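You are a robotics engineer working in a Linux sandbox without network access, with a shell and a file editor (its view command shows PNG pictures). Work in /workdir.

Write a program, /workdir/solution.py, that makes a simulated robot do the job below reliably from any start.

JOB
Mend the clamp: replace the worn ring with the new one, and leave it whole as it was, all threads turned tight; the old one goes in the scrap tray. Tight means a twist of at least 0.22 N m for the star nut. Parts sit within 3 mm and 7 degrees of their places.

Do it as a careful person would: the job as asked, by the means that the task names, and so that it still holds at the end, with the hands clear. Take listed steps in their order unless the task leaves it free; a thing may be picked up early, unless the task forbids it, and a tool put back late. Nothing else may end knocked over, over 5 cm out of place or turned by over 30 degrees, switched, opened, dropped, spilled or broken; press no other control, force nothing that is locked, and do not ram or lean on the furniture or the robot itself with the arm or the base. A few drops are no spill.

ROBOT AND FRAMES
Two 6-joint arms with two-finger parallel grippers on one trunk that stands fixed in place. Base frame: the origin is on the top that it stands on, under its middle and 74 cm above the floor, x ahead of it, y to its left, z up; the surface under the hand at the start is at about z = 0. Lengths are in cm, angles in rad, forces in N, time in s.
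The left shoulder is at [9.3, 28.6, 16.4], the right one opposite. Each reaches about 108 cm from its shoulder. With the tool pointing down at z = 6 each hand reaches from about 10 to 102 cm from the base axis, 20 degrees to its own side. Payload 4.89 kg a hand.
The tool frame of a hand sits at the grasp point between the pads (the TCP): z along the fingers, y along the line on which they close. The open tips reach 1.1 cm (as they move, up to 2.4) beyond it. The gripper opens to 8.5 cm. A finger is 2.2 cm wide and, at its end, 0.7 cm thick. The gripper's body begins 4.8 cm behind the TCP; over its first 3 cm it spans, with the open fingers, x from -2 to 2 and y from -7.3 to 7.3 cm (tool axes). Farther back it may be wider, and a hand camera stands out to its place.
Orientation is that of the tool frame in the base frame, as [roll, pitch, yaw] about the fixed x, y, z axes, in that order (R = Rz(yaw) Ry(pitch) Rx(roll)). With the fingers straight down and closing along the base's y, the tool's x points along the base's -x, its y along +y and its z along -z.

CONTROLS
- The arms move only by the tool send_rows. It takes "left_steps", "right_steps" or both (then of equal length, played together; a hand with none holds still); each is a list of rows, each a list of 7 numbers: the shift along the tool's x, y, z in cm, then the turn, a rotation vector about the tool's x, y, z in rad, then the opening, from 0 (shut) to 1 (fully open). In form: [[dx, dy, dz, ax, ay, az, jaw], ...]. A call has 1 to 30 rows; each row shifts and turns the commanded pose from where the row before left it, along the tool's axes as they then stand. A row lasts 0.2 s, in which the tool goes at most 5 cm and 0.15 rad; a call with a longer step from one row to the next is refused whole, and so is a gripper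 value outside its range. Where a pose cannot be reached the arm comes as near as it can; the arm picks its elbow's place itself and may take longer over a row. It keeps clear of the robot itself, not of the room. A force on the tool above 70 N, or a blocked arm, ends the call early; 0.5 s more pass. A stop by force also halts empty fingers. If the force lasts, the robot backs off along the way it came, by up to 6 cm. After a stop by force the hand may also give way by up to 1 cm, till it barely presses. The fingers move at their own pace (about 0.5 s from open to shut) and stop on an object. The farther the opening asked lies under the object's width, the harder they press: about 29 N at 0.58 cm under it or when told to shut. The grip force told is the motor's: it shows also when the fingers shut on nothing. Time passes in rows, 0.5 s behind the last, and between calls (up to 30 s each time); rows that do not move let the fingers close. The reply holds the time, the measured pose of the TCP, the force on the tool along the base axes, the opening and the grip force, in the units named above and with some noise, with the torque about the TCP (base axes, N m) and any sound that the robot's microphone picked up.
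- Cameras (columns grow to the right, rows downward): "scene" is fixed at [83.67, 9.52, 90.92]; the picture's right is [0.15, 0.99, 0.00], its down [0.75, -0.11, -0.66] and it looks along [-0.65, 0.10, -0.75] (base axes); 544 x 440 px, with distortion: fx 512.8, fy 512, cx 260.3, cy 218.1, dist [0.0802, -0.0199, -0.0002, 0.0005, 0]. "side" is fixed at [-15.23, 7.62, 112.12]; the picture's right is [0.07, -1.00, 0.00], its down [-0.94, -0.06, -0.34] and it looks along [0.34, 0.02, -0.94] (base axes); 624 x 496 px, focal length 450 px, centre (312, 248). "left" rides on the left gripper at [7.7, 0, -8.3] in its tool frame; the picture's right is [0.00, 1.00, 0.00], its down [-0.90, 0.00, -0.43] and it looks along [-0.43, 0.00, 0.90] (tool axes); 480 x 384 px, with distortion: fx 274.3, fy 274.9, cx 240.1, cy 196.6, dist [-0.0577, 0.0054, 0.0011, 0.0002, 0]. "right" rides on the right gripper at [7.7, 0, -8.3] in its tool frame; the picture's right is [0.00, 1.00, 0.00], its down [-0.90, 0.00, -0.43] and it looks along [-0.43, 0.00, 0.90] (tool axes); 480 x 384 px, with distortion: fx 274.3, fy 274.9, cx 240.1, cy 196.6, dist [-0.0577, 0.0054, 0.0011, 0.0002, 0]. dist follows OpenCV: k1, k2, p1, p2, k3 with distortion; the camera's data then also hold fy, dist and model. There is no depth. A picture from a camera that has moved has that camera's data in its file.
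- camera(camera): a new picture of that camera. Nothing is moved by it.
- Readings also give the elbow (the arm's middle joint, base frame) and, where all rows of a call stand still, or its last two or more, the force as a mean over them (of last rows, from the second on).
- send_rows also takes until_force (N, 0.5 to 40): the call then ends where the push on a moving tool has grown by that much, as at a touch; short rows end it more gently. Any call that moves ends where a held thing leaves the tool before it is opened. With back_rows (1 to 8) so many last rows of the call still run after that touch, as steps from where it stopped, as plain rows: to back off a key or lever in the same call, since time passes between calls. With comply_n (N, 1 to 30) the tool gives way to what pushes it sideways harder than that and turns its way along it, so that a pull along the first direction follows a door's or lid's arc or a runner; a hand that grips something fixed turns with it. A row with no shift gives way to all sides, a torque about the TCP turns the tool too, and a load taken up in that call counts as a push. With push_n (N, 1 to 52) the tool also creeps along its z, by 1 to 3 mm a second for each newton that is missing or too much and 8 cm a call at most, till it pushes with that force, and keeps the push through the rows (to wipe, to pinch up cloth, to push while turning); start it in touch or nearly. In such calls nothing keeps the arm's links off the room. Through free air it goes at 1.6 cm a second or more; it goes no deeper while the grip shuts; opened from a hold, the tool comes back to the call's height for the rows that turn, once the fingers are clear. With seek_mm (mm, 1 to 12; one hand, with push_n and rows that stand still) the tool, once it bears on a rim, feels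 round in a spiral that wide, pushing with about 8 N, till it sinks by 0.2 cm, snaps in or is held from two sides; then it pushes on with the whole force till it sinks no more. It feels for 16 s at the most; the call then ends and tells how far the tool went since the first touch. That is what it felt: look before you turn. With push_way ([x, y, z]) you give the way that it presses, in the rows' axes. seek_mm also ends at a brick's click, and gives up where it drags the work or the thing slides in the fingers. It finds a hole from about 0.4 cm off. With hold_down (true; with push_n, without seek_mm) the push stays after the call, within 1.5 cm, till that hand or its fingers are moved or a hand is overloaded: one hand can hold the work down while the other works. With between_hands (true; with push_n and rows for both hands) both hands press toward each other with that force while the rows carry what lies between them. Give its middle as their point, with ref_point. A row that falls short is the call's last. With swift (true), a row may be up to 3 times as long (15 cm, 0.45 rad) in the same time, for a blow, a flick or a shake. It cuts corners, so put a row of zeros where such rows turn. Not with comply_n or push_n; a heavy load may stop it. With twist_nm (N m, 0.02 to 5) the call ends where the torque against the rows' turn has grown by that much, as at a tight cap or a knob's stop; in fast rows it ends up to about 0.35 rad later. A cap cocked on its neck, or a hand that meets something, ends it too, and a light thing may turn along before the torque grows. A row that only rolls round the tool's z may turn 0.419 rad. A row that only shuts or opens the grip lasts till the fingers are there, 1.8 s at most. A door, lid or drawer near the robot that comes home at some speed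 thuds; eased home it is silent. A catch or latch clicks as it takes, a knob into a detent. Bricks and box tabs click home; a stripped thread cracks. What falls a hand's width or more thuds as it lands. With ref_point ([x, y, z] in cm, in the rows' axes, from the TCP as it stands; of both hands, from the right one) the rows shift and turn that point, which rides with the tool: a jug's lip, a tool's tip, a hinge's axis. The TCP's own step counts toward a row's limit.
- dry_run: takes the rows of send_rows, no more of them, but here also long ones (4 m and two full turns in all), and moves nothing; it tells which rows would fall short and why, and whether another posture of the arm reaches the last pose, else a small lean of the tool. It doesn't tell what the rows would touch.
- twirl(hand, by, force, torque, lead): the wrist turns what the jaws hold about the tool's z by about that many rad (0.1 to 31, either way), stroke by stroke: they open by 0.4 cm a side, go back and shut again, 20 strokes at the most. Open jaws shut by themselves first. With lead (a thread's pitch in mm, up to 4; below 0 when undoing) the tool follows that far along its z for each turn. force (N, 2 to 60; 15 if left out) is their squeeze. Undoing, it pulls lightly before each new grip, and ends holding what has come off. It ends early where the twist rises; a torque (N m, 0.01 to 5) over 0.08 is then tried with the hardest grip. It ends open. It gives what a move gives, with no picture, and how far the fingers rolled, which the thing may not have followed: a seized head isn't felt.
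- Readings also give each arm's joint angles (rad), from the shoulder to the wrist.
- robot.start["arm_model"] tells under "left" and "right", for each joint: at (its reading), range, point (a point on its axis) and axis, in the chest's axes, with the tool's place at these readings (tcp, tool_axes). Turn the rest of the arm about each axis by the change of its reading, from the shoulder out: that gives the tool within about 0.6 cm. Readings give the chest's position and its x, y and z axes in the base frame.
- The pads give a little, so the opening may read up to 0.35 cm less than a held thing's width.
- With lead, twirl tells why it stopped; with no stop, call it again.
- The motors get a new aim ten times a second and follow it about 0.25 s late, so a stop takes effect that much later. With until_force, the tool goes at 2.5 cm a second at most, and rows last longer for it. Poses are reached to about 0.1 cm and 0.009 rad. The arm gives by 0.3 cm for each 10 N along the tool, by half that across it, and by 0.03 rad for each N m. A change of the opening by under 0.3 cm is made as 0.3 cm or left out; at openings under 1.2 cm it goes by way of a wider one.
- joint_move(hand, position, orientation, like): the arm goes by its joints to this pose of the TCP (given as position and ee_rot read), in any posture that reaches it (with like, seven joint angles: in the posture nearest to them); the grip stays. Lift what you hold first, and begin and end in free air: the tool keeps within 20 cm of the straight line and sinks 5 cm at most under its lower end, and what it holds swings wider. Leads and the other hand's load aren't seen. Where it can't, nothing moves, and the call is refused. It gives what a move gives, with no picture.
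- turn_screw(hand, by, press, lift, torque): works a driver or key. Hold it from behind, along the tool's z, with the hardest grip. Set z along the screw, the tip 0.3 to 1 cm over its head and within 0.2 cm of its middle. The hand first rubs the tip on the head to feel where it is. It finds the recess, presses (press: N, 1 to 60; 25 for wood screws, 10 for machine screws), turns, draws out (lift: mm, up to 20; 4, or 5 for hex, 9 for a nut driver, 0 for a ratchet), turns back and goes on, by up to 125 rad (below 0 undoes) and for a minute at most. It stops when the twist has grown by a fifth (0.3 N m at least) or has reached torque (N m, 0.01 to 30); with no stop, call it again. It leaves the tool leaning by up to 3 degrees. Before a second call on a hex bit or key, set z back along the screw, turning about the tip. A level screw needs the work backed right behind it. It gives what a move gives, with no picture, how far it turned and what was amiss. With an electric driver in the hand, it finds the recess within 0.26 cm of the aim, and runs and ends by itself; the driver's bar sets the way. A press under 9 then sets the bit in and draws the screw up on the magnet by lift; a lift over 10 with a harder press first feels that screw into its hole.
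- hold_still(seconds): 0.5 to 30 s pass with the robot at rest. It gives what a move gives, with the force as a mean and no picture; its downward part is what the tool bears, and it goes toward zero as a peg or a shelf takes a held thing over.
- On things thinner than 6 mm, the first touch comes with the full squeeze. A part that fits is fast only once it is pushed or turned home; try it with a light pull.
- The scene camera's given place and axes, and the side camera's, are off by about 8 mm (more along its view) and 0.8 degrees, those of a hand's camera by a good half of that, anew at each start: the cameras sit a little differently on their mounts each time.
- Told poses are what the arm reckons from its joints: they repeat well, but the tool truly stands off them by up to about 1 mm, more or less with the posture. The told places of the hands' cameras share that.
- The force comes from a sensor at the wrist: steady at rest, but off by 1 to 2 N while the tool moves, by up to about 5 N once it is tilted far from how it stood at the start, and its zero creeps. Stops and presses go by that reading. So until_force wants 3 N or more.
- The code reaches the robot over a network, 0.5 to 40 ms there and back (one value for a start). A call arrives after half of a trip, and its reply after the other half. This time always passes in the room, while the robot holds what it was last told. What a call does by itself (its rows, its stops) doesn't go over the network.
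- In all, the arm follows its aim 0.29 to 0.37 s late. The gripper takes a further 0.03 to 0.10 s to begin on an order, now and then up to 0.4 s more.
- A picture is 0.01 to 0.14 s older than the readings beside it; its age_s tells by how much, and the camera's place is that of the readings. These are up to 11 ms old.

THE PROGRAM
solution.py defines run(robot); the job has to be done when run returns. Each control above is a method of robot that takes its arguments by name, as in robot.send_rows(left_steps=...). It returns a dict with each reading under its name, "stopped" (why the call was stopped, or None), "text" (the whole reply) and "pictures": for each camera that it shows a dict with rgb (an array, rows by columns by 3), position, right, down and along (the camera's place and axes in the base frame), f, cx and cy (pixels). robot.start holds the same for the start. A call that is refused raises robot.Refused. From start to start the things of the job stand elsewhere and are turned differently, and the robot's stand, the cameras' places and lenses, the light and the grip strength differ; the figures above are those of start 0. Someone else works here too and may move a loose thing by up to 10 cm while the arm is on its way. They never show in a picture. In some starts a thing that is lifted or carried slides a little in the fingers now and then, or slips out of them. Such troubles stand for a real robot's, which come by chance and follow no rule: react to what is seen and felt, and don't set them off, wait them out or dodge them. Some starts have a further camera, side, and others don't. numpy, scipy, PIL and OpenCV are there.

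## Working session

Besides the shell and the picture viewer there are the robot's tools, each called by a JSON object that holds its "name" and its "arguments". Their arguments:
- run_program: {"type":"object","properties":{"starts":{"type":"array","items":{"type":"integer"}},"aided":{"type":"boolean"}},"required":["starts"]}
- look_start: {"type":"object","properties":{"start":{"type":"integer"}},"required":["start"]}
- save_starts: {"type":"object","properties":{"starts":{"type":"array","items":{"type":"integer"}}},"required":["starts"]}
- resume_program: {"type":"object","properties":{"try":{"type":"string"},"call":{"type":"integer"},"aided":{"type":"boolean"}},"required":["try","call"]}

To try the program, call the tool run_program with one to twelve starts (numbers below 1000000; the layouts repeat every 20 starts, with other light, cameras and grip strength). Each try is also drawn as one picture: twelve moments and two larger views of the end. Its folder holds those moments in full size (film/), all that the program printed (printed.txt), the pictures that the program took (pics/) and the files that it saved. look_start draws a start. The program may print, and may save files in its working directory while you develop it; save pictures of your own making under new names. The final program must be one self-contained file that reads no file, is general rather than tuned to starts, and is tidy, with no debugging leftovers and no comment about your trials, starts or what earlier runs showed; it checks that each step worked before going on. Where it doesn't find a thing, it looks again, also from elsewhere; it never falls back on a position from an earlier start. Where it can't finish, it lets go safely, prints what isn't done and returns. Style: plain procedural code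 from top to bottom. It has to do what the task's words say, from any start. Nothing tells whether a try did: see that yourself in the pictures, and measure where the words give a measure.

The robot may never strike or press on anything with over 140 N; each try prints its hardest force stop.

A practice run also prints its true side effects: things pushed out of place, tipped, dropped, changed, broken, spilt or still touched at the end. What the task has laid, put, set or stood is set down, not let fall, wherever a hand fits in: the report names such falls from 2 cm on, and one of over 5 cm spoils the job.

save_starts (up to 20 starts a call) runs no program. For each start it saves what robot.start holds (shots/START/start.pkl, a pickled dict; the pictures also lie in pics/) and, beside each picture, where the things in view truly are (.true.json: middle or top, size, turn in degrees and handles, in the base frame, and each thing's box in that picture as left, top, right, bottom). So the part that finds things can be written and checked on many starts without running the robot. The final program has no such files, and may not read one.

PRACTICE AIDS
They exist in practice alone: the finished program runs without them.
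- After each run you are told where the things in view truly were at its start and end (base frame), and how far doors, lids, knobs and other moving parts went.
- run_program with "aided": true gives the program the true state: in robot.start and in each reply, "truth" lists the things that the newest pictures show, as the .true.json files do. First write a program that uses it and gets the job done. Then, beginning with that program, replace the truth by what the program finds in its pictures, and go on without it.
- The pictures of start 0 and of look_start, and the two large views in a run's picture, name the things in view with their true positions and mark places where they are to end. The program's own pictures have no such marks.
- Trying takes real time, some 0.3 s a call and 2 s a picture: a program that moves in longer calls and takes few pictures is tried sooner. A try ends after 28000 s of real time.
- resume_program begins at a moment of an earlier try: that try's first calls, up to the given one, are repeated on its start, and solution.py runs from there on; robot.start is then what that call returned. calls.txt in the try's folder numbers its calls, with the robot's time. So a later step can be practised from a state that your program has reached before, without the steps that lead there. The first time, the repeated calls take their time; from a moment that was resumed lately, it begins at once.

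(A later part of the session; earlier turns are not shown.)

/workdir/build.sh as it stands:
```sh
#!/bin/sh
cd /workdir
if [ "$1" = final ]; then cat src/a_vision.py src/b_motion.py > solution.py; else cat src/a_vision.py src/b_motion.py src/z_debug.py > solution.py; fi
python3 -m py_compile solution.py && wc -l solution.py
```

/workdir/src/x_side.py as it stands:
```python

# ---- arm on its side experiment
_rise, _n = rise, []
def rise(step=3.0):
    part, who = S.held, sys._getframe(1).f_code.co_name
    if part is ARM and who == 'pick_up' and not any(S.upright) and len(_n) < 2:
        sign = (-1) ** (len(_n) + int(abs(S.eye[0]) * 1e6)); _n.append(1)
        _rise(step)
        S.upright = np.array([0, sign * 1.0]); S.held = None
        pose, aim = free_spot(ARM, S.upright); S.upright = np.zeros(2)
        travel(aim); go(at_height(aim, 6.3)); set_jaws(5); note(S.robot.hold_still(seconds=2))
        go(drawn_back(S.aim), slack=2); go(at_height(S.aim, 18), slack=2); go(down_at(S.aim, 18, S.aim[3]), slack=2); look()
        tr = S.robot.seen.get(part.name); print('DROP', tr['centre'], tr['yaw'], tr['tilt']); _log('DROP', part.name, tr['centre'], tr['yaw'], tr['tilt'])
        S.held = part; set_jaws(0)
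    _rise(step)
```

```bash
cd /workdir && sed -n 1,360p src/b_motion.py
```

```text
# ---------------------------------------------------------------- moving the left hand
# An aim is [x, y, z, yaw, tilt, roll]: the TCP, the tool's turn about the upright and its lean about its y and x.

class Trouble(Exception):
    """A step did not work."""


def pointing(yaw, tilt=0, roll=0):
    return Rotation.from_euler('xyz', [math.pi + roll, -tilt, math.pi + yaw]).as_matrix()


def down_at(place, z, yaw):
    return np.r_[place[:2], z, yaw, 0, 0]


def nearest(angle, to, step=2 * math.pi):
    return angle + step * round((to - angle) / step)


def mid_yaw(place):
    """The tool's yaw that has the wrist in the middle of its range at this place."""
    x, y = place[:2] - S.pivot[:2]
    return math.atan2(y, x) + math.asin(min(S.offset / math.hypot(x, y), 1))


def note(reply):
    """Keep the readings of a reply; gives why the call stopped, if it did."""
    S.reply, S.tcp, S.width = reply, np.array(reply['left_position'], float), reply['left_width']
    S.heard += str(reply.get('heard', ''))
    return reply['stopped'] or ''


def resume(share=1.0):
    """Reckon the commanded pose from the measured one: wholly after a stop, else in part, against drift."""
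    measured = Rotation.from_euler('xyz', S.reply['left_ee_rot']).as_matrix()
    S.axes = Rotation.from_matrix(S.axes + share * (measured - S.axes)).as_matrix()
    roll, pitch, yaw = Rotation.from_matrix(S.axes).as_euler('xyz') - [math.pi, 0, math.pi]
    S.aim = np.r_[S.aim[:3] + share * (S.tcp - S.aim[:3]), nearest(yaw, -S.reply['left_joint angles'][0]),
                  round(-pitch, 1), round(nearest(roll, 0), 1)]


def rows_through(aims, step, swing):
    rows, start, axes = [], S.aim, S.axes
    for aim in aims:
        way = aim - start
        count = math.ceil(max(np.linalg.norm(way[:3]) / step, np.abs(way[3:]).sum() / swing, 0.5))
        for point in np.linspace(start, aim, count + 1)[1:]:
            turned = pointing(*point[3:])
            row = np.r_[axes.T @ way[:3] / count, Rotation.from_matrix(axes.T @ turned).as_rotvec(), S.jaw / 8.5]
            rows.append(row.tolist())
            axes = turned
        start = aim
    return rows


def send(aim, step, **stops):
    """Command an aim, whether the hand can get there or not; gives why it stopped, if it did."""
    askew = np.abs(S.axes - pointing(*S.aim[3:])).max() > 0.02
    rows = rows_through([S.aim, aim] if askew else [aim], step, 0.12)
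    S.aim, S.axes, grasp = aim, pointing(*aim[3:]), S.width
    for first in range(0, len(rows), 30):
        stopped = note(S.robot.send_rows(left_steps=rows[first:first + 30], **stops))
        if stopped:
            note(S.robot.hold_still(seconds=0.5))
            resume()
            break
    if S.held and S.width < max(grasp - 0.7, 1):
        part, S.held = S.held, None
        raise Trouble(f'the {part.name} slipped out of the fingers')
    return stopped


def go(aim, step=3.0, slack=0.3, **stops):
    """Move to an aim. With until_force it may end at a touch, and then gives True."""
    for _ in range(3):
        stopped = send(aim, step, **stops)
        if 'as much as was asked' in stopped:
            return True
        if stopped and 'left the tool' not in stopped:
            S.blocked.append(aim)
            raise Trouble('the hand met something')
        if not stopped and np.linalg.norm(S.tcp - aim[:3]) < 0.3:
            resume(0.5)
            return False
        resume()
    if np.linalg.norm(S.tcp - aim[:3]) > slack:
        raise Trouble('the hand cannot get to where it has to')
    return False


def at_height(aim, z):
    return np.r_[aim[:2], z, aim[3:]]


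def over_clamp(z=TRAVEL):
    return down_at(PLATE.pose, z, nearest(PLATE.pose[5], mid_yaw(PLATE.pose)))


def hand_points(aim, opening):
    """Points on the fingers, the gripper and its camera."""
    layers = [(1.1, opening / 2 + np.array([0, 0.8]), 2.3), (1.4, opening / 2 + np.array([0.5, 2.5]), -1.5),
              (2, (1, 3.1, 5.2, 7.3), -4.5), (4, (1, 4), -9)] + [(5, (1.6, 5), z) for z in range(-12, -26, -3)]
    points = [(i * x, j * y, z) for x, ys, z in layers for y in ys for i in (-1, 0, 1) for j in (-1, 1)]
    points += [(x, y, -6) for x in (6, 8, 10) for y in (-3, -1, 1, 3)]
    return aim[:3] + np.array(points) @ pointing(*aim[3:]).T


def arm_gaps(aim):
    """With the hand at an aim: how far the arm's joints are from bench, leaflet and clamp, and from the wall."""
    along = pointing(*aim[3:])[:, 2]
    last = aim[:3] - HAND * along
    out, left, up = turn(mid_yaw(last)).T
    middle = last - WRIST * np.cross(along, left) / np.linalg.norm(np.cross(along, left))
    first = middle + S.offset * left
    reach = first - S.pivot
    span = np.linalg.norm(reach)
    raised = math.atan2(reach[2], reach @ out) + math.acos(
        np.clip((UPPER_ARM ** 2 + span ** 2 - FOREARM ** 2) / (2 * UPPER_ARM * span), -1, 1))
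    elbow = S.pivot + UPPER_ARM * (math.cos(raised) * out + math.sin(raised) * up)
    joints = np.array([last, middle, first + 2 * left, elbow + 5 * left, elbow - (S.offset + 5) * left])
    gaps = [joints[:, 2], np.where(joints[:, 0] > PLATE.pose[0], room(joints), 99),
            box_distance(joints, PLATE.pose, (-3.5, -3.5, -99), (8.8, 3.5, NUT.seat - PLATE.height))]
    return np.min(gaps) - JOINT, PLATE.pose[1] + WALL - joints[:, 1].max() - JOINT


def along_the_way(stages):
    return np.vstack([np.linspace(*pair, 8) for pair in zip(stages, stages[1:])])


def route(aim):
    """The stages to over an aim. A long way leads over the clamp, and high up if it nears something tall."""
    stages = [at_height(each, max(each[2], TRAVEL)) for each in (S.aim, aim)]
    if S.room is not None:
        off_clamp = all(np.linalg.norm((each - over_clamp())[:2]) > 5 for each in stages)
        if off_clamp and np.linalg.norm((aim - S.aim)[:2]) > 12:
            stages.insert(1, over_clamp(max(TRAVEL + 2, min(aim[2], S.aim[2]))))
        gaps = [min(room(hand_points(each, S.jaw)).min(), arm_gaps(each)[0]) for each in along_the_way(stages)]
        if min(gaps) >= min(gaps[0], gaps[-1], 2) - 1:
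            return stages
    return stages[:1] + [at_height(each, max(each[2], OVERVIEW)) for each in stages] + stages[-1:]


def travel(aim):
    for stage in route(aim):
        if np.abs(stage - S.aim).max() > 0.1:
            go(stage, slack=2 if stage[2] < OVERVIEW else 6)


def within_reach(aim):
    if min(arm_gaps(aim)) < 0:
        return False
    stages = route(aim) + [at_height(aim, aim[2] - 0.5)]
    return (min(arm_gaps(each)[1] for each in along_the_way(stages)) > -1
            and 'every row is in reach' in S.robot.dry_run(left_steps=rows_through(stages, 15, 1.0))['text'])


def rise(step=3.0):
    go(at_height(S.aim, max(S.aim[2], TRAVEL)), step, slack=2)


def set_jaws(opening):
    if opening != S.jaw:
        S.jaw = opening
        send(S.aim, 1)


def upright_lean(pose, aim):
    """The hand's tilt and roll at which a part, taken in this pose with this aim, is upright."""
    x, y, z = pointing(*aim[3:]).T @ axis(pose)
    return np.round([math.atan2(x, -z), 0] if abs(y) < 0.7 else [0, -math.asin(y)], 1)


def girth(part):
    return part.height if on_its_side(part, part.pose) else part.width


def shut_on(part):
    set_jaws(0)
    if abs(S.width - girth(part)) > 0.35:
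        raise Trouble(f'the fingers did not close on the {part.name}')
    S.held, part.pose = part, None


def release(opening):
    S.held, S.upright = None, np.zeros(2)
    set_jaws(opening)
    resume()


def feel_down(z, force=4):
    """Lower the hand slowly till it touches; tells whether it did."""
    return go(at_height(S.aim, z), step=0.3, until_force=force)


def push(seek):
    """Push down with 8 N: straight on, or feeling round for the way."""
    rows = [[0, 0, 0, 0, 0, 0, S.jaw / 8.5]]
    note(S.robot.send_rows(left_steps=rows, push_n=8, seek_mm=4) if seek else
         S.robot.send_rows(left_steps=rows * 12, push_n=8))
    note(S.robot.hold_still(seconds=0.5))
    resume()


def clear_right_hand():
    """The right hand is not needed; drawn up and in, its arm is out of the left one's way."""
    axes = Rotation.from_euler('xyz', S.reply['right_ee_rot']).as_matrix()
    way = axes.T @ (np.array([12, -18, 63]) - S.reply['right_position'])
    count = math.ceil(np.linalg.norm(way) / 3 + 1)
    note(S.robot.send_rows(right_steps=[[*(way / count).tolist(), 0, 0, 0, 1]] * count))


# ---------------------------------------------------------------- looking for things

def look():
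    return make_view(S.robot.camera(camera='left')['pictures']['left'], S.tcp, S.width)


def look_round(second_round):
    """Pictures of the whole bench from above; the second round takes them from other places."""
    places = [(34, 27, -1.57), (28, -8, -1.57), (18, -1, 1.0)]
    if second_round:
        places = [(18, -14, -2.6), (34, -22, 0), (34, -2, 0), (34, 30, 0), (32, 12, -2.9)]
    views = []
    for x, y, yaw in places:
        travel(down_at((x, y), OVERVIEW, yaw))
        views.append(look())
    return views


def look_round_clamp(z):
    aims = [down_at(PLATE.pose, z + higher, mid_yaw(PLATE.pose) + yaw)
            for higher, yaw in ((7, -0.8), (0, -2.2), (0, -1.1), (0, 0), (0, 1.1), (0, 2.2))]
    travel(aims[0])
    views = []
    for aim in aims:
        go(aim)
        views.append(look())
    return views


def survey():
    """Find the clamp, the tray, the new ring and the free bench, and learn how the camera sits."""
    travel(down_at((34, 27), OVERVIEW, -1.57))
    clear_right_hand()
    views = []
    for second_round in (False, True):
        views += look_round(second_round)
        PLATE.pose = find_clamp(views)
        if PLATE.pose is None:
            continue
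        close = look_round_clamp(21 if second_round else 19)
        found = calibrate(close, PLATE.pose)
        if found is None:
            continue
        S.eye, PLATE.pose = found
        views += close
        for part in (NUT, ARM, GUARD, WORN):
            part.pose = np.r_[PLATE.pose[:2], part.seat, 0, 0, PLATE.pose[5]]
        nut_score, _ = search(NUT, close, turned(NUT.pose, NUT.rests[0][:, 5]), 0.3)
        tray_score, TRAY.pose = search_bench(TRAY, views, TRAY.rests[0])[0]
        ring_score, NEW.pose = search_bench(NEW, views, NEW.rests[0])[0]
        if min(nut_score, tray_score, ring_score) > 0.5:
            S.room = map_bench(views)
            return
    raise Trouble('the clamp, the tray and the new ring were not all found')


def seen_on_clamp(part):
    """The part's pose if a picture from above shows it on the clamp's rod, else None."""
    travel(over_clamp())
    view = look()
    yaws = np.radians(range(-48, 49, 4)) if part is ARM else part.rests[0][:, 5]
    best = (1.1 if part is GUARD else 0.75, None)
    for z in np.arange(part.seat, STUD_TOP + part.height + 0.6, 0.5):
        score, pose = search(part, [view], turned(np.r_[PLATE.pose[:2], z, PLATE.pose[3:]], yaws), 0.3, 0.1)
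        share, pose = refine(part, [view], np.r_[PLATE.pose[:2], pose[2:]], [0.03, 0.03, 0.5, 0.02, 0.02, 0.05])
        match = score + share - 0.1 * (pose[2] > part.seat + 0.35)
        if match > best[0]:
            best = (match, pose)
    return best[1]


def seen_lying(part, expected, half=2.5):
    """The part's pose if a new picture shows it lying as expected, give or take a shift and a turn, else None."""
    view = look()
    score, pose = search(part, [view], turned(expected, part.rests[0][:, 5] if lean(expected) < 0.6 else [0]), half)
    shows_turn = len(part.rests[0]) > 1 or lean(pose) > 0.1
    share, pose = refine(part, [view], pose, [0.5, 0.5, 0, 0, 0, 0.1 * shows_turn])
    return pose if score > 0.25 and share > 0.35 and score + share > 0.85 else None


def examine(part, place):
    """Look at a place from three sides, from as near as the hand gets: the part's pose there, or None."""
    for spot in np.linspace(place[:2], PLATE.pose[:2], 11):
        aims = [down_at(spot, TRAVEL + 1, mid_yaw(spot) + yaw) for yaw in (-1.5, 0, 1.5)]
        if all(room(hand_points(aim, S.jaw)).min() > 1 and within_reach(aim) for aim in aims):
            break
    if not S.held:
        set_jaws(8.5)
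    views = []
    for aim in aims:
        travel(aim)
        go(aim)
        views.append(look())
    return how_it_lies(part, views, place)


def hunt(part, place):
    """Find a part that does not lie as was thought: at a place, or else at the best matches on the whole bench."""
    pose, views = examine(part, place), []
    for second_round in (False, True):
        if pose is None:
            views += look_round(second_round)
            for score, rough in search_bench(part, views, np.vstack([poses[::2] for poses in part.rests]))[:4]:
                if pose is None and score > 0.2:
                    pose = examine(part, placed(rough, part.middle))
    if pose is None:
        raise Trouble(f'the {part.name} is not to be seen')
    return pose


def locate(part):
    if part.pose is None:
        part.pose = seen_on_clamp(part)
    if part.pose is None:
        part.pose = hunt(part, S.mishap)


def on_clamp(part):
    return part.pose[2] > part.seat - 1


def in_tray(part):
    if part.pose is None:
        return False
    return (np.abs((part.pose - TRAY.pose)[:3] @ turn(TRAY.pose[5]))[:2] < TRAY.outline.max(0) - 1).all()


def held_offset(part):
    """From the TCP to the held part's frame, as the camera sees it: a part may slide or droop in the fingers."""
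    view = look()
    ahead, over = part.grip
    poses = [np.r_[S.tcp - [0, 0, PAD + slid], 0, droop, S.aim[3]]
             for slid in np.arange(0, 2, 0.35) for droop in ((0, 0.15, 0.3) if part is ARM else (0,))]
    poses = [np.r_[placed(pose, np.array([-ahead, 0, PAD - over])), pose[3:]] for pose in poses]
    slack = [0.1, 0.1, 0.3, 0.04, 0.04, 0.2 if part is NUT else 0.02]
    pose = max([(0.4, poses[0])] + [refine(part, [view], pose, slack) for pose in poses], key=merit)[1]
    if placed(pose, part.rims[:, 0])[:, 2].min() < poses[0][2] - part.height - 0.7:
        raise Trouble(f'the {part.name} hangs too low in the fingers')
    return pose[:3] - S.tcp


# ---------------------------------------------------------------- taking and putting

def grip_aim(part, pose, yaw, tilt=0, roll=0):
    """The aim that has the fingers' pads on a part and their tips off the bench."""
    ahead, over = part.grip
    pad = placed(pose, np.array([ahead, 0, over - PAD]))
```

```bash
cd /workdir && sed -n 360,700p src/b_motion.py; cat src/z_debug.py; cat lq.sh lg.sh
```

```text
    pad = placed(pose, np.array([ahead, 0, over - PAD]))
    lowest = 0.6 * math.cos(tilt + roll) + math.sin(abs(tilt)) + 1.6 * math.sin(abs(roll)) + 0.1
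    pad[2] = max(pad[2] + 0.6 * on_its_side(part, pose), lowest)
    return np.r_[pad - PAD * pointing(yaw, tilt, roll)[:, 2], yaw, tilt, roll]


def opening_at(part, aim):
    """How far to open the jaws round a lying part: less where it lies close to something."""
    if part is TRAY or clearance(hand_points(aim, part.opening), part) > 0.3:
        return part.opening
    return girth(part) + 1


def hindrances(aim, near, swing=math.inf):
    """How often the hand has met something on its way to an aim like this one."""
    return sum(np.linalg.norm((aim - other)[:2]) < near and np.abs(aim - other)[3:].max() < swing
               for other in S.blocked)


def best_aim(part):
    """The aim at a lying thing that the arm reaches, that leaves room round the hand and lets it be set upright."""
    yaws = part.pose[5] + part.step * np.arange(-40, 41)
    if lean(part.pose) > 0.1 and part is not ARM:
        yaws = np.r_[yaws, math.atan2(*axis(part.pose)[1::-1]) + math.pi * np.arange(-2, 3)]
    wanted = part.pose[5] if part is GUARD else over_clamp()[3]
    options = []
    for yaw in yaws[np.abs(yaws - mid_yaw(part.pose)) < 2.9]:
        askew = abs(pointing(yaw)[:, 1] @ axis(part.pose))
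        for tilt in (0,) if on_its_side(part, part.pose) else (0, 0.3, 0.6, LEANS[0][0]) if askew < 0.35 else ():
            aim = grip_aim(part, part.pose, yaw, tilt)
            upright = upright_lean(part.pose, aim)
            unrighted = max(np.abs(upright - np.clip(upright, *LEANS)).max() - 0.3, 0)
            gap = min(clearance(hand_points(aim, opening_at(part, aim)), part), 2)
            cost = 5 * (abs(tilt) + (gap == 0) + hindrances(aim, 0.6, 0.6)) + 10 * (askew + unrighted)
            options.append((cost - gap + 0.05 * abs(yaw - wanted), aim))
    for _, aim in sorted(options, key=merit):
        if within_reach(aim):
            return aim
    raise Trouble(f'the {part.name} is out of reach')


def approach(part, stages):
    """Lower the hand on a lying thing by stages, with a look at each: it may have been moved.

    A stage is a height over the final aim and how far off the thing may be seen from there.
    At the very bottom the camera of a leaning hand is too low to see it."""
    for _ in range(6):
        aim = best_aim(part)
        travel(aim)
        if not S.held:
            set_jaws(opening_at(part, aim))
        for over, allowed in stages:
            if go(at_height(aim, min(aim[2] + over, TRAVEL)), step=1, slack=2 if over > 10 else 0.3, until_force=5):
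                S.blocked.append(aim)
                break
            pose = seen_lying(part, part.pose, max(6 * allowed, 2.5)) if over or not aim[4] else part.pose
            if pose is None:
                break
            swing = nearest(pose[5] - part.pose[5], 0, part.step)
            old, aim, part.pose = aim, grip_aim(part, pose, aim[3] + swing, aim[4]), pose
            if np.linalg.norm((aim - old)[:2]) > allowed or abs(swing) > allowed / 2:
                break
        else:
            go(at_height(aim, S.aim[2]), step=1)
            return aim
        rise()
        part.pose = hunt(part, placed(part.pose, part.middle))
    raise Trouble(f'the hand did not get to the {part.name}')


def drawn_back(aim):
    return aim - np.r_[3 * pointing(*aim[3:])[:, 2], 0, 0, 0]


def set_down(aim, opening, slack):
    """Lower the held part till it bears, and let go if that is no more than slack over the aim.

    A rolled hand has a finger under the part, and draws it out along its length."""
    landed = go(at_height(aim, aim[2] + 4), step=1, until_force=5) or feel_down(aim[2] - 0.9, 7)
    landed = landed and S.tcp[2] < aim[2] + slack
    if landed and aim[5]:
        release(S.width + 0.6)
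        go(drawn_back(S.aim), step=0.3, slack=1)
    elif landed:
        release(opening)
    go(at_height(S.aim, max(aim[2] + 6, S.aim[2])), slack=2)
    return landed


def free_spot(part, leaning):
    """The pose near the clamp, and the aim, to set the held part down with room all round."""
    rest = min((poses[0] for poses in part.rests), key=lambda pose: abs(lean(pose) - np.abs(S.upright - leaning).max()))
    spots = level_grid(PLATE.pose[:2], 30, 0, 1.5).reshape(-1, 1, 3)
    options = []
    for swing in (0, 0.8, -0.8, 1.57) + ((2.4, 3.14) if any(leaning) else ()):
        yaw = over_clamp()[3] + swing
        pose = np.r_[0, 0, rest[2:5], yaw]
        aim = grip_aim(part, pose, yaw, *leaning)
        aims = np.array([aim, drawn_back(aim), grip_aim(part, pose, yaw)] if any(leaning) else [aim])
        hand = clearance(spots + np.vstack([hand_points(each, part.opening) for each in aims]), part)
        foot = clearance(spots + placed(pose, part.rims[::8, 0]) * [1, 1, 0], part)
        gap = np.minimum.reduce([hand - 2, foot - 4, spots[:, 0, 0] - 4, np.linalg.norm(spots[:, 0], axis=1) - 15,
                                 np.linalg.norm((spots[:, 0] - S.pivot)[:, :2], axis=1) - 29])
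        cost = (np.linalg.norm(spots[:, 0, :2] - PLATE.pose[:2], axis=1) - 10 * np.minimum(gap, 0)
                - 2 * np.minimum(foot, 7) - 1.5 * np.minimum(room(spots[:, 0]), 14))
        options += [(cost[i] + 3 * abs(swing), shifted(pose, spots[i, 0]), shifted(aims, spots[i, 0]))
                    for i in np.flatnonzero(np.minimum(hand, foot) > 1)]
    for _, pose, aims in sorted(options, key=merit):
        clear = not hindrances(aims[0], 7) and all(min(arm_gaps(aim)) > 1.5 for aim in aims)
        if clear and all(within_reach(aim) for aim in aims):
            return pose, aims[0]
    raise Trouble(f'there is no free place for the {part.name}')


def park(part):
    """Set the held part down on the bench, as nearly upright as the hand can lean.

    If it bears too early, something may lie under it; if it does so again elsewhere, it hangs low in the fingers."""
    for slack in (0.9, 3.5, 3.5):
        pose, aim = free_spot(part, np.clip(S.upright, *LEANS))
        travel(aim)
        if set_down(aim, part.opening, slack):
            part.pose = None if any(aim[4:]) else seen_lying(part, pose)
            rise()
            if part.pose is None:
                part.pose = hunt(part, placed(pose, part.middle))
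            return
        S.blocked.append(aim)
    raise Trouble(f'the {part.name} could not be set down')


def pick_up(part):
    """Take a part off the bench, upright. One that has fallen over, or needs a leaning hand, is first set down anew."""
    for _ in range(6):
        aim = approach(part, ((16, 2), (5, 0.8), (0, 0.3)))
        S.upright = upright_lean(part.pose, aim)
        shut_on(part)
        rise(step=2)
        if not aim[4] and not any(S.upright):
            return
        park(part)
    raise Trouble(f'the {part.name} cannot be taken upright')


def twirl(by, **more):
    stopped = note(S.robot.twirl(hand='left', by=by, force=20, lead=math.copysign(1.25, by), **more))
    resume()
    S.jaw = 0 if 'still held' in stopped else S.width
    return stopped


def centre_on_stud():
    go(down_at(PLATE.pose, *S.aim[2:4]), step=0.5)


def unscrew():
    for _ in range(8):
        if 'still held' in twirl(-21):
            S.held, NUT.pose = NUT, None
            return
        centre_on_stud()
    raise Trouble('the star nut does not come off')


def lift_off(part):
    """Take a part off the clamp's rod."""
    above = over_clamp()
    yaw = nearest(part.pose[5], above[3]) if part is ARM else above[3]
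    top = part.pose[2] if part.pose[2] > part.seat + 0.4 else part.seat
    aim = grip_aim(part, np.r_[above[:2], top, 0, 0, yaw], yaw)
    travel(aim)
    release(part.opening)
    if go(aim, step=1, until_force=5):
        raise Trouble(f'the fingers met something over the {part.name}')
    if part is NUT:
        unscrew()
    else:
        shut_on(part)
    go(at_height(S.aim, S.aim[2] + 1.2), step=0.1)
    rise(step=0.7)


def fetch(part):
    locate(part)
    if on_clamp(part):
        lift_off(part)
    else:
        pick_up(part)


def slide_on(part):
    """Lower the held part over the rod till it sits, feeling for the way where it catches."""
    above = over_clamp()
    travel(grip_aim(part, np.r_[above[:2], part.seat, 0, 0, above[3]], above[3]))
    offset = held_offset(part)
    go(np.r_[above[:2] - offset[:2], STUD_TOP + part.height - offset[2] + 0.9, above[3:]], step=1)
    home = (STUD_TOP + part.height if part is NUT else part.seat) - offset[2]
    if not feel_down(home - 0.7):
        raise Trouble(f'the {part.name} found nothing to sit on')
    if part is NUT:
        push(seek=True)
    for seek in (False, True) * 3:
        if S.tcp[2] > home + (0.8 if seek else 0.3):
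            push(seek)
    if S.tcp[2] > home + 0.8:
        raise Trouble(f'the {part.name} does not go down the rod')


def snap_guard():
    """Press on both sides of the guard's top with the fingertips till it clicks."""
    for depth in (0.9, 1.1, 1.3):
        if 'snap' in S.heard:
            break
        set_jaws(2.8)
        go(over_clamp(GUARD.seat + 4))
        if not feel_down(GUARD.seat + 1.5):
            raise Trouble('the chip guard is not under the fingers')
        send(at_height(S.aim, S.aim[2] - depth), 0.15)
        send(over_clamp(GUARD.seat + 4), 0.5)
    if 'snap' not in S.heard:
        raise Trouble('the chip guard does not click')


def tighten():
    """Turn the nut down till the twist is reached twice running."""
    S.held, reached = None, 0
    for _ in range(10):
        reached = reached + 1 if 'torque asked for' in twirl(15, torque=0.3) else 0
        if reached == 2:
            return
        centre_on_stud()
    raise Trouble('the star nut does not get tight')


# ---------------------------------------------------------------- the job

def take_off(part):
    locate(part)
    if on_clamp(part):
        lift_off(part)
        park(part)


def scrap(part):
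    locate(part)
    if in_tray(part):
        return
    fetch(part)
    aim = approach(TRAY, ((15, 2), (6, 0.6)))
    if not set_down(aim, TRAY.opening, 1.6):
        raise Trouble(f'the {part.name} did not get to the floor of the tray')
    part.pose = seen_lying(part, np.r_[aim[:2], part.height + 0.4, 0, 0, 0])
    rise()
    if not in_tray(part):
        raise Trouble(f'the {part.name} is not seen in the tray')


def fit(part):
    fetch(part)
    S.heard = ''
    slide_on(part)
    if part is NUT:
        tighten()
    release(part.opening)
    if part is GUARD:
        go(over_clamp(GUARD.seat + 4), step=1)
        snap_guard()
        set_jaws(part.opening)
    rise(step=1)
    part.pose = seen_on_clamp(part)
    if part.pose is None or part.pose[2] > part.seat + 0.35:
        raise Trouble(f'the {part.name} is not seen in its seat')


def free_the_hand():
    """After a mishap: put down what is still held, open the fingers and lift them clear."""
    note(S.robot.hold_still(seconds=1))
    resume()
    if S.held:
        rise(step=0.7)
        park(S.held)
    else:
        set_jaws(min(max(S.width + 1.5, 4), 8.5))
        rise(step=1)


def persist(step, *parts):
    """Do a step; after a mishap free the hand, look where the part is now and try again."""
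    for tries_left in range(5, -1, -1):
        try:
            if tries_left < 5:
                S.mishap = S.tcp
                for part in parts:
                    part.pose = None
                free_the_hand()
            return step(*parts)
        except (Trouble, S.robot.Refused) as trouble:
            if not tries_left:
                raise
            print(f'Trying again: {trouble}')


def withdraw():
    """Leave with an empty hand. A part that finds no free place is let go where it first bears."""
    try:
        free_the_hand()
    except (Trouble, S.robot.Refused):
        if S.held and feel_down(2):
            release(S.held.opening)
    send(at_height(S.aim, OVERVIEW), 2)


def run(robot):
    S.robot, S.jaw, S.aim, S.axes = robot, 8.5, np.zeros(6), np.eye(3)
    note(robot.start)
    resume()
    lens, lens_axes = camera_pose(robot.start['pictures']['left'])
    S.mount_place, S.mount_axes = S.axes.T @ (lens - S.tcp), S.axes.T @ lens_axes
    joints = np.array(robot.start['arm_model']['left']['point']) + robot.start['chest position']
    S.pivot, S.offset = joints[0], np.linalg.norm(joints[1] - joints[0])

    steps = [('find the things', survey),
             ('unscrew the star nut', take_off, NUT),
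             ('take off the clamp arm', take_off, ARM),
             ('take off the chip guard', take_off, GUARD),
             ('put the worn ring in the scrap tray', scrap, WORN),
             ('fit the new ring', fit, NEW),
             ('press the chip guard on', fit, GUARD),
             ('fit the clamp arm', fit, ARM),
             ('screw the star nut tight', fit, NUT)]
    try:
        while steps:
            persist(*steps[0][1:])
            steps.pop(0)
        print('The clamp is mended.')
    except (Trouble, robot.Refused) as trouble:
        print(f'Stopped: {trouble}. Not done: {", ".join(step[0] for step in steps)}.')
    try:
        withdraw()
    except (Trouble, robot.Refused) as trouble:
        print(f'The hand could not be drawn clear: {trouble}.')


# ---- development wrapper
import pickle, traceback, time, sys
np.set_printoptions(precision=2, suppress=True, linewidth=200)
_FH = open('log.txt', 'w')
def _log(*a): print(*a, file=_FH, flush=True)
class _Proxy:
    def __init__(s, r): s.r = r; s.start = r.start; s.Refused = r.Refused; s.seen = {}; s.pics = []; s.prev = None
    def __getattr__(s, name):
        def call(**kw):
            r = getattr(s.r, name)(**kw)
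            f = sys._getframe(1); st = []
            while f and f.f_code.co_name != 'persist' and len(st) < 7: st.append(f.f_code.co_name); f = f.f_back
            st = '>'.join(x for x in st[::-1] if x not in ('send', 'go'))
            for t in r.get('truth', []): s.seen[t['name']] = t
            if name == 'camera':
                s.pics.append(dict(name=st.replace('>', '_'), pic=r['pictures']['left'], truth=r.get('truth', []), read={k: v for k, v in S.reply.items() if k not in ('pictures', 'arm_model', 'truth')}))
                _log('  PIC', len(s.pics) - 1, st)
            elif name == 'dry_run':
                if 'every row is in reach' not in r['text']: _log('  dry', r['text'][:150].replace('\n', ' '))
            else:
                ex = r['text'].split('chest axes')[1].split('\n', 1); h = ''
                t = S.held and next((t for t in r.get('truth', []) if t['name'] == S.held.name), None)
                if t:
                    R = Rotation.from_euler('xyz', r['left_ee_rot']).as_matrix(); h = f"IN {R.T @ (np.array(t['centre']) - r['left_position'])} tilt {t['tilt']}"
                _log(st, r['clock'], r['left_position'], 'F', r['left_force'], 'w', r['left_width'], h, '|', ex[1].replace('\n', ' / ')[:130] if len(ex) > 1 else '')
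            return r
        return call
def _truth(part):
    t = S.robot.seen.get(part.name)
    if not t: return None
    y = math.radians(t['yaw']); c = np.array(t['centre'], float)
    if part is ARM: return np.r_[c + [-3.56 * math.cos(y), -3.56 * math.sin(y), 0.3], t['yaw'], t['tilt']]
    return np.r_[c + [0, 0, part.height / 2], t['yaw'], t['tilt']]
def _trace(name):
    f = globals()[name]
    def g(*a, **k):
        t0 = time.process_time(); r = f(*a, **k); p = a[0] if a and hasattr(a[0], 'outline') else None
        _log('  =', name, p.name if p else '', r[:2] if name == 'search_bench' else r, 'true', _truth(p) if p else '', 'cpu %.1f' % (time.process_time() - t0)); return r
    globals()[name] = g
for _n in ('find_clamp', 'calibrate', 'seen_on_clamp', 'seen_lying', 'hunt', 'held_offset', 'best_aim', 'free_spot', 'examine', 'search_bench'): _trace(_n)
_search, _refine = search, refine
def search(part, *a, **k):
    r = _search(part, *a, **k)
    if sys._getframe(1).f_code.co_name in ('seen_lying', 'how_it_lies'): _log('    search', part.name, '%.2f' % r[0], r[1])
    return r
def refine(part, *a, **k):
    r = _refine(part, *a, **k)
    if sys._getframe(1).f_code.co_name not in ('seen_on_clamp', 'held_offset'): _log('    refine %.2f' % r[0], r[1][:3], np.degrees(r[1][3:]))
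    return r
_run = run
def run(robot):
    p = _Proxy(robot)
    try: _run(p)
    except Exception: print(traceback.format_exc()[-600:])
    finally:
        pickle.dump(p.pics, open('log.pkl', 'wb'))
        if S.room is not None: cv2.imwrite('room.png', (np.minimum(S.room, 10) * 20 + 50 * (S.room > 0)).astype(np.uint8)[::-1])
#!/bin/sh
./lg.sh $1 | grep -v '^    search\|examine>\|>examine \|look_round>\|    refine\|search_bench'
#!/bin/sh
cut -c1-250 runs/$1/log.txt | sed 's/stopped in row//; s/(left hand): the force on the tool changed by as much.*/TOUCH/; s/>g>/>/; s/; the commanded.*//; s/fit>fetch>//' | grep -v "^  PIC" | sed "s/head pan, tilt: \[[^]]*\]//"
```

```bash
cd /workdir && ./build.sh && cat src/x_side.py >> solution.py && python3 -m py_compile solution.py && cp -r src src_v3
```

```text
1222 solution.py
```

{"name": "run_program", "arguments": {"starts": [140,155,141,147], "aided": true}}

```text
start 140: the program ran to its end; ended at 487 s after 166 calls; force stops 0; side effects: none; picture: runs/031_start140/film.png
truly, at the start (base frame, cm): new ring middle [3.7, 14.0, 0.7], turned -11.0 degrees; clamp arm middle [22.5, 4.4, 11.9], turned -90.0 degrees; chip guard middle [22.5, 8.0, 8.0], turned -90.0 degrees; star nut middle [22.5, 8.0, 13.4], turned -90.0 degrees; swing scrap top [21.5, -16.0, 0.4], turned -90.0 degrees; leaflet middle [47.1, 13.9, 13.3], turned -85.0 degrees; leaflet middle [85.1, 7.0, 13.3], turned 90.0 degrees
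truly, at the end (base frame, cm): new ring middle [22.5, 8.0, 7.7], turned -55.0 degrees; clamp arm middle [10.5, 8.9, 1.5], turned -90.0 degrees; chip guard middle [6.4, -21.5, 1.0], turned -91.0 degrees; star nut middle [27.0, 21.4, 1.2], turned 91.0 degrees; worn ring middle [21.6, -15.8, 1.1], turned -90.0 degrees; swing scrap top [21.5, -16.0, 0.4], turned -90.0 degrees; scrap tray middle [21.5, -16.0, 1.5], turned -90.0 degrees
Trying again: the hand cannot get to where it has to
Trying again: the hand cannot get to where it has to
Trying again: the hand cannot get to where it has to
Trying again: the hand cannot get to where it has to
Trying again: the hand cannot get to where it has to
Stopped: the hand cannot get to where it has to. Not done: press the chip guard on, fit the clamp arm, screw the star nut tight.

start 155: the program ran to its end; ended at 2290 s after 1070 calls; force stops 0; side effects: none; picture: runs/031_start155/film.png
truly, at the start (base frame, cm): new ring middle [6.8, 6.9, 0.7], turned 162.0 degrees; clamp arm middle [22.5, 9.4, 11.9], turned -90.0 degrees; chip guard middle [22.5, 13.0, 8.0], turned -90.0 degrees; star nut middle [22.5, 13.0, 13.4], turned -90.0 degrees; swing scrap top [21.5, -11.0, 0.4], turned -90.0 degrees; leaflet middle [50.1, 5.7, 13.3], turned -96.0 degrees; scrap tray middle [21.5, -11.0, 1.5], turned -90.0 degrees
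truly, at the end (base frame, cm): new ring middle [22.5, 13.0, 7.7], turned -62.0 degrees; clamp arm middle [52.6, 37.9, 1.5], turned -89.0 degrees; chip guard middle [22.5, 13.0, 8.0], turned -90.0 degrees; star nut middle [31.6, 28.0, 1.2], turned 88.0 degrees; worn ring middle [21.5, -10.9, 1.1], turned -90.0 degrees; swing scrap top [21.5, -11.0, 0.4], turned -90.0 degrees; leaflet middle [50.1, 5.7, 13.3], turned -96.0 degrees
DROP [12.3, 9.4, 1.3] -123.0 90
Trying again: the clamp arm slipped out of the fingers
DROP [37.3, 36.5, 1.3] -2.0 90
Trying again: the clamp arm slipped out of the fingers
Trying again: the clamp arm slipped out of the fingers
Trying again: the clamp arm cannot be taken upright
Trying again: the clamp arm slipped out of the fingers
Stopped: the clamp arm hangs too low in the fingers. Not done: fit the clamp arm, screw the star nut tight.

start 141: the program ran to its end; ended at 1198 s after 421 calls; force stops 0; side effects: none; picture: runs/031_start141/film.png
truly, at the start (base frame, cm): new ring middle [16.9, -0.5, 0.7], turned 6.0 degrees; clamp arm middle [27.5, -5.6, 11.9], turned -90.0 degrees; chip guard middle [27.5, -2.0, 8.0], turned -90.0 degrees; star nut middle [27.5, -2.0, 13.4], turned -90.0 degrees; swing scrap top [26.5, -26.0, 0.4], turned -90.0 degrees; leaflet middle [52.0, -1.4, 13.3], turned -86.0 degrees
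truly, at the end (base frame, cm): new ring middle [27.5, -2.0, 7.7], turned -84.0 degrees; clamp arm middle [27.6, -5.6, 11.9], turned -90.0 degrees; chip guard middle [27.5, -2.0, 8.0], turned -51.0 degrees; star nut middle [27.5, -2.0, 13.4], turned 90.0 degrees; worn ring middle [26.5, -25.8, 1.1], turned -87.0 degrees; swing scrap top [26.5, -26.0, 0.4], turned -90.0 degrees; leaflet middle [52.0, -1.4, 13.3], turned -86.0 degrees; scrap tray middle [26.5, -26.0, 1.5], turned -90.0 degrees
Trying again: the clamp arm slipped out of the fingers
Trying again: the chip guard slipped out of the fingers
DROP [9.7, -17.1, 1.5] -115.0 0
Trying again: the clamp arm slipped out of the fingers
DROP [40.5, 26.8, 1.3] -69.0 90
Trying again: the clamp arm slipped out of the fingers
The clamp is mended.

start 147: the program ran to its end; ended at 1041 s after 350 calls; force stops 0; side effects: none; picture: runs/031_start147/film.png
truly, at the start (base frame, cm): new ring middle [34.9, 9.1, 0.7], turned -111.0 degrees; clamp arm middle [27.5, -5.6, 11.9], turned -90.0 degrees; chip guard middle [27.5, -2.0, 8.0], turned -90.0 degrees; star nut middle [27.5, -2.0, 13.4], turned -90.0 degrees; swing scrap top [26.5, -26.0, 0.4], turned -90.0 degrees; leaflet middle [51.1, 3.1, 13.3], turned -84.0 degrees
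truly, at the end (base frame, cm): new ring middle [27.5, -2.1, 7.7], turned -88.0 degrees; clamp arm middle [27.6, -5.6, 11.9], turned -89.0 degrees; chip guard middle [27.5, -2.0, 8.0], turned -90.0 degrees; star nut middle [27.5, -2.0, 13.4], turned 95.0 degrees; worn ring middle [26.5, -25.8, 1.1], turned -91.0 degrees; swing scrap top [26.5, -26.0, 0.4], turned -90.0 degrees; leaflet middle [51.1, 3.1, 13.3], turned -84.0 degrees; scrap tray middle [26.5, -26.0, 1.5], turned -90.0 degrees
DROP [7.7, -9.2, 1.5] 66.0 0
Trying again: the clamp arm slipped out of the fingers
DROP [9.8, -17.7, 1.3] -116.0 90
Trying again: the clamp arm slipped out of the fingers
The clamp is mended.
```

```bash
cd /workdir && ./lq.sh 031_start140 | grep -n "" | sed -n '20,400p' | grep -i "guard\|fit\|free_the" | cut -c1-260 | head -120
```

```text
53:  = free_spot chip guard (array([  7.51, -16.02,   1.9 ,   0.  ,   0.  ,  -1.56]), array([  7.51, -16.02,   2.4 ,  -1.56,   0.  ,   0.  ])) true [ 22.5    8.    17.55 -90.     0.  ] cpu 1.4
60:  = seen_lying chip guard [  7.47 -16.     1.9    0.     0.    -1.56] true [  7.5  -16.     1.95 -90.     0.  ] cpu 0.1
95:fit>slide_on>travel 408.9 [22.51, 7.93, 17.95] F [0.2, 0.0, -0.2] w 3.6 IN [ 0.16 -0.01  1.95] tilt 0 | 
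97:fit>slide_on 410.3 [22.41, 7.89, 16.57] F [0.1, -0.3, 0.2] w 3.6 IN [ 0.12 -0.01  1.97] tilt 0 | 
98:fit>slide_on>feel_down 416.1 [22.44, 7.89, 9.71] F [0.3, -0.2, 1.5] w 3.6 IN [ 0.11 -0.03  1.91] tilt 0 |  26 TOUCH
99:fit>slide_on>feel_down 417.1 [22.46, 7.92, 9.71] F [2.1, -2.4, -0.1] w 3.6 IN [ 0.08 -0.05  1.91] tilt 0 | 
100:fit>release>set_jaws 418.7 [22.43, 7.94, 9.67] F [0.3, 0.2, -0.1] w 5.96  | 
101:fit>rise>rise 421.2 [22.4, 7.94, 18.09] F [0.2, -0.1, -0.2] w 5.96  | 
103:  = best_aim chip guard [  7.47 -16.     2.4   -1.56   0.     0.  ] true [  7.5  -16.     1.95 -90.     0.  ] cpu 0.1
107:  = seen_lying chip guard [  7.47 -16.     1.9    0.     0.    -1.56] true [  7.5  -16.     1.95 -90.     0.  ] cpu 0.8
109:  = seen_lying chip guard None true [  6.4  -21.5    1.95 -91.     0.  ] cpu 0.1
111:  = examine chip guard None true [  6.4  -21.5    1.95 -91.     0.  ] cpu 2.3
112:free_the_hand 459.2 [7.44, -16.02, 34.55] F [0.0, 0.3, -0.4] w 8.52  | 
113:free_the_hand>rise>rise 460.1 [7.44, -16.01, 34.55] F [0.3, 0.3, -0.3] w 8.52  | 
117:free_the_hand 464.4 [7.44, -16.01, 34.55] F [0.4, 0.0, -0.6] w 8.52  | 
118:free_the_hand>rise>rise 465.3 [7.44, -16.01, 34.55] F [0.6, -0.4, 0.1] w 8.52  | 
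122:free_the_hand 469.6 [7.44, -16.02, 34.55] F [0.7, -0.3, 0.1] w 8.52  | 
123:free_the_hand>rise>rise 470.5 [7.44, -16.02, 34.55] F [0.2, -0.3, 0.2] w 8.52  | 
127:free_the_hand 474.8 [7.44, -16.02, 34.55] F [0.4, -0.5, 0.2] w 8.52  | 
128:free_the_hand>rise>rise 475.7 [7.44, -16.02, 34.55] F [0.7, -0.3, 0.1] w 8.52  | 
132:free_the_hand 480.0 [7.44, -16.02, 34.55] F [0.6, -0.6, 0.2] w 8.52  | 
133:free_the_hand>rise>rise 480.9 [7.44, -16.02, 34.55] F [0.5, -0.2, 0.3] w 8.52  | 
137:_run_module_as_main>_run_code><module>>run>run>withdraw>free_the_hand 485.2 [7.44, -16.02, 34.55] F [0.4, -0.4, 0.2] w 8.52  | 
138:run>withdraw>free_the_hand>rise>rise 486.1 [7.44, -16.02, 34.55] F [0.2, -0.2, 0.2] w 8.52  | 
```

```bash
cd /workdir && ./lg.sh 031_start140 | sed -n '/best_aim chip guard/,$p' | cut -c1-260 | head -90
```

```text
  = best_aim chip guard [  7.47 -16.     2.4   -1.56   0.     0.  ] true [  7.5  -16.     1.95 -90.     0.  ] cpu 0.1
pick_up>approach>travel 425.0 [7.57, -16.05, 18.08] F [0.2, -0.3, 0.2] w 5.96  | 
pick_up>approach>set_jaws 426.6 [7.56, -16.05, 18.09] F [0.3, -0.1, 0.1] w 7.36  | 
pick_up>approach 427.5 [7.56, -16.05, 18.09] F [0.3, -0.1, 0.1] w 7.36  | 
    search chip guard 0.66 [  7.47 -16.     1.9    0.     0.    -1.56]
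    refine 0.62 [  7.47 -16.     1.9 ] [  0.     0.   -89.64]
  = seen_lying chip guard [  7.47 -16.     1.9    0.     0.    -1.56] true [  7.5  -16.     1.95 -90.     0.  ] cpu 0.8
pick_up>approach 433.4 [7.52, -16.09, 7.34] F [0.1, 0.1, 0.1] w 7.36  | 
    search chip guard 0.35 [  5.97 -20.05   1.9    0.     0.    -1.56]
    refine 0.27 [  6.02 -19.86   1.9 ] [  0.     0.   -89.64]
  = seen_lying chip guard None true [  6.4  -21.5    1.95 -91.     0.  ] cpu 0.1
fetch>pick_up>approach>rise>rise 435.0 [7.51, -16.04, 17.97] F [0.4, 0.1, -0.7] w 7.36  | 
approach>hunt>g>examine>set_jaws 436.7 [7.51, -16.06, 17.97] F [0.3, -0.2, -0.3] w 8.52  | 
g>hunt>examine>travel 439.7 [7.5, -16.06, 18.98] F [0.3, -0.1, -0.2] w 8.52  | 
approach>hunt>g>examine 440.6 [7.5, -16.05, 18.96] F [0.1, 0.1, -0.5] w 8.52  | 
g>hunt>examine>travel 443.9 [7.5, -16.03, 18.99] F [0.1, -0.4, -0.2] w 8.52  | 
approach>hunt>g>examine 444.8 [7.5, -16.03, 18.99] F [0.2, -0.5, -0.4] w 8.52  | 
g>hunt>examine>travel 448.2 [7.5, -16.04, 19.0] F [0.0, -0.2, 0.0] w 8.52  | 
approach>hunt>g>examine 449.1 [7.5, -16.04, 19.0] F [0.1, -0.1, -0.1] w 8.52  | 
    search chip guard 0.05 [  9.57 -17.5    1.9    0.     0.     0.  ]
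    search chip guard 0.04 [  9.06 -15.99   2.67   0.35   0.     2.88]
    search chip guard 0.10 [  5.84 -19.17   3.15   0.73   0.     0.26]
    search chip guard 0.15 [  4.79 -17.81   3.16   1.13   0.    -2.62]
    search chip guard 0.21 [  6.07 -19.47   2.6    1.57   0.     0.26]
    search chip guard 0.14 [  4.31 -17.94   2.36   2.01   0.    -2.36]
    search chip guard 0.11 [  4.61 -17.85   1.74   2.41   0.    -2.62]
    search chip guard 0.04 [  9.04 -16.53   0.89   2.79   0.    -0.79]
    search chip guard 0.04 [  9.57 -16.6    0.     3.14   0.     0.  ]
    search chip guard 0.03 [ 10.02 -17.2    3.4    0.     0.     0.  ]
  = examine chip guard None true [  6.4  -21.5    1.95 -91.     0.  ] cpu 2.3
approach>hunt>look_round>travel 453.1 [7.46, -16.01, 34.56] F [0.0, 0.3, -0.3] w 8.52  | 
approach>hunt>look_round>travel 454.1 [7.44, -16.02, 34.55] F [0.1, 0.1, -0.5] w 8.52  | 
approach>hunt>look_round>travel 455.0 [7.44, -16.02, 34.56] F [0.2, 0.1, -0.6] w 8.52  | 
approach>hunt>look_round>travel 455.9 [7.44, -16.02, 34.55] F [0.1, -0.1, -0.5] w 8.52  | 
approach>hunt>look_round>travel 456.8 [7.44, -16.02, 34.55] F [0.2, 0.1, -0.6] w 8.52  | 
approach>hunt>look_round>travel 457.7 [7.44, -16.02, 34.55] F [0.2, 0.3, -0.4] w 8.52  | 
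free_the_hand 459.2 [7.44, -16.02, 34.55] F [0.0, 0.3, -0.4] w 8.52  | 
free_the_hand>rise>rise 460.1 [7.44, -16.01, 34.55] F [0.3, 0.3, -0.3] w 8.52  | 
fetch>locate>seen_on_clamp>travel 461.1 [7.44, -16.01, 34.55] F [0.4, 0.1, -0.2] w 8.52  | 
fetch>locate>seen_on_clamp>travel 462.0 [7.44, -16.01, 34.55] F [0.2, -0.1, -0.4] w 8.52  | 
fetch>locate>seen_on_clamp>travel 462.9 [7.44, -16.01, 34.55] F [0.6, 0.1, 0.0] w 8.52  | 
free_the_hand 464.4 [7.44, -16.01, 34.55] F [0.4, 0.0, -0.6] w 8.52  | 
free_the_hand>rise>rise 465.3 [7.44, -16.01, 34.55] F [0.6, -0.4, 0.1] w 8.52  | 
fetch>locate>seen_on_clamp>travel 466.2 [7.44, -16.02, 34.55] F [0.5, -0.4, 0.3] w 8.52  | 
fetch>locate>seen_on_clamp>travel 467.2 [7.44, -16.02, 34.55] F [0.6, -0.3, 0.1] w 8.52  | 
fetch>locate>seen_on_clamp>travel 468.1 [7.44, -16.02, 34.55] F [0.6, -0.4, 0.3] w 8.52  | 
free_the_hand 469.6 [7.44, -16.02, 34.55] F [0.7, -0.3, 0.1] w 8.52  | 
free_the_hand>rise>rise 470.5 [7.44, -16.02, 34.55] F [0.2, -0.3, 0.2] w 8.52  | 
fetch>locate>seen_on_clamp>travel 471.4 [7.44, -16.02, 34.55] F [0.4, -0.3, 0.2] w 8.52  | 
fetch>locate>seen_on_clamp>travel 472.4 [7.44, -16.02, 34.55] F [0.5, -0.5, 0.1] w 8.52  | 
fetch>locate>seen_on_clamp>travel 473.3 [7.44, -16.02, 34.55] F [0.6, -0.4, 0.1] w 8.52  | 
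free_the_hand 474.8 [7.44, -16.02, 34.55] F [0.4, -0.5, 0.2] w 8.52  | 
free_the_hand>rise>rise 475.7 [7.44, -16.02, 34.55] F [0.7, -0.3, 0.1] w 8.52  | 
fetch>locate>seen_on_clamp>travel 476.6 [7.44, -16.02, 34.55] F [0.4, -0.4, 0.2] w 8.52  | 
fetch>locate>seen_on_clamp>travel 477.5 [7.44, -16.02, 34.55] F [0.5, -0.5, 0.1] w 8.52  | 
fetch>locate>seen_on_clamp>travel 478.4 [7.44, -16.02, 34.55] F [0.5, -0.4, 0.2] w 8.52  | 
free_the_hand 480.0 [7.44, -16.02, 34.55] F [0.6, -0.6, 0.2] w 8.52  | 
free_the_hand>rise>rise 480.9 [7.44, -16.02, 34.55] F [0.5, -0.2, 0.3] w 8.52  | 
fetch>locate>seen_on_clamp>travel 481.8 [7.44, -16.02, 34.55] F [0.4, -0.4, 0.2] w 8.52  | 
fetch>locate>seen_on_clamp>travel 482.7 [7.44, -16.02, 34.55] F [0.4, -0.4, 0.2] w 8.52  | 
fetch>locate>seen_on_clamp>travel 483.6 [7.44, -16.02, 34.55] F [0.4, -0.8, 0.2] w 8.52  | 
_run_module_as_main>_run_code><module>>run>run>withdraw>free_the_hand 485.2 [7.44, -16.02, 34.55] F [0.4, -0.4, 0.2] w 8.52  | 
run>withdraw>free_the_hand>rise>rise 486.1 [7.44, -16.02, 34.55] F [0.2, -0.2, 0.2] w 8.52  | 
_run_module_as_main>_run_code><module>>run>run>withdraw 487.0 [7.44, -16.02, 34.55] F [0.5, -0.4, 0.2] w 8.52  | 
```

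```bash
cd /workdir && grep -n "look_round>travel" runs/031_start140/log.txt | tail -6 | cut -c1-400; tail -30 runs/031_start140/calls.txt | cut -c1-400; ls runs/031_start140
```

```text
180:approach>g>hunt>look_round>travel 453.1 [7.46, -16.01, 34.56] F [0.0, 0.3, -0.3] w 8.52  | 
181:approach>g>hunt>look_round>travel 454.1 [7.44, -16.02, 34.55] F [0.1, 0.1, -0.5] w 8.52  | 
182:approach>g>hunt>look_round>travel 455.0 [7.44, -16.02, 34.56] F [0.2, 0.1, -0.6] w 8.52  | 
183:approach>g>hunt>look_round>travel 455.9 [7.44, -16.02, 34.55] F [0.1, -0.1, -0.5] w 8.52  | 
184:approach>g>hunt>look_round>travel 456.8 [7.44, -16.02, 34.55] F [0.2, 0.1, -0.6] w 8.52  | 
185:approach>g>hunt>look_round>travel 457.7 [7.44, -16.02, 34.55] F [0.2, 0.3, -0.4] w 8.52  | 
137 456.8 s send_rows
138 457.7 s send_rows
139 459.2 s hold_still
140 460.1 s send_rows
141 461.1 s send_rows
142 462.0 s send_rows
143 462.9 s send_rows
144 464.4 s hold_still
145 465.3 s send_rows
146 466.2 s send_rows
147 467.2 s send_rows
148 468.1 s send_rows
149 469.6 s hold_still
150 470.5 s send_rows
151 471.4 s send_rows
152 472.4 s send_rows
153 473.3 s send_rows
154 474.8 s hold_still
155 475.7 s send_rows
156 476.6 s send_rows
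157 477.5 s send_rows
158 478.4 s send_rows
159 480.0 s hold_still
160 480.9 s send_rows
161 481.8 s send_rows
162 482.7 s send_rows
163 483.6 s send_rows
164 485.2 s hold_still
165 486.1 s send_rows
166 487.0 s send_rows
calls.txt
film
film.png
log.pkl
log.txt
pics
printed.txt
room.png
solution.py
```

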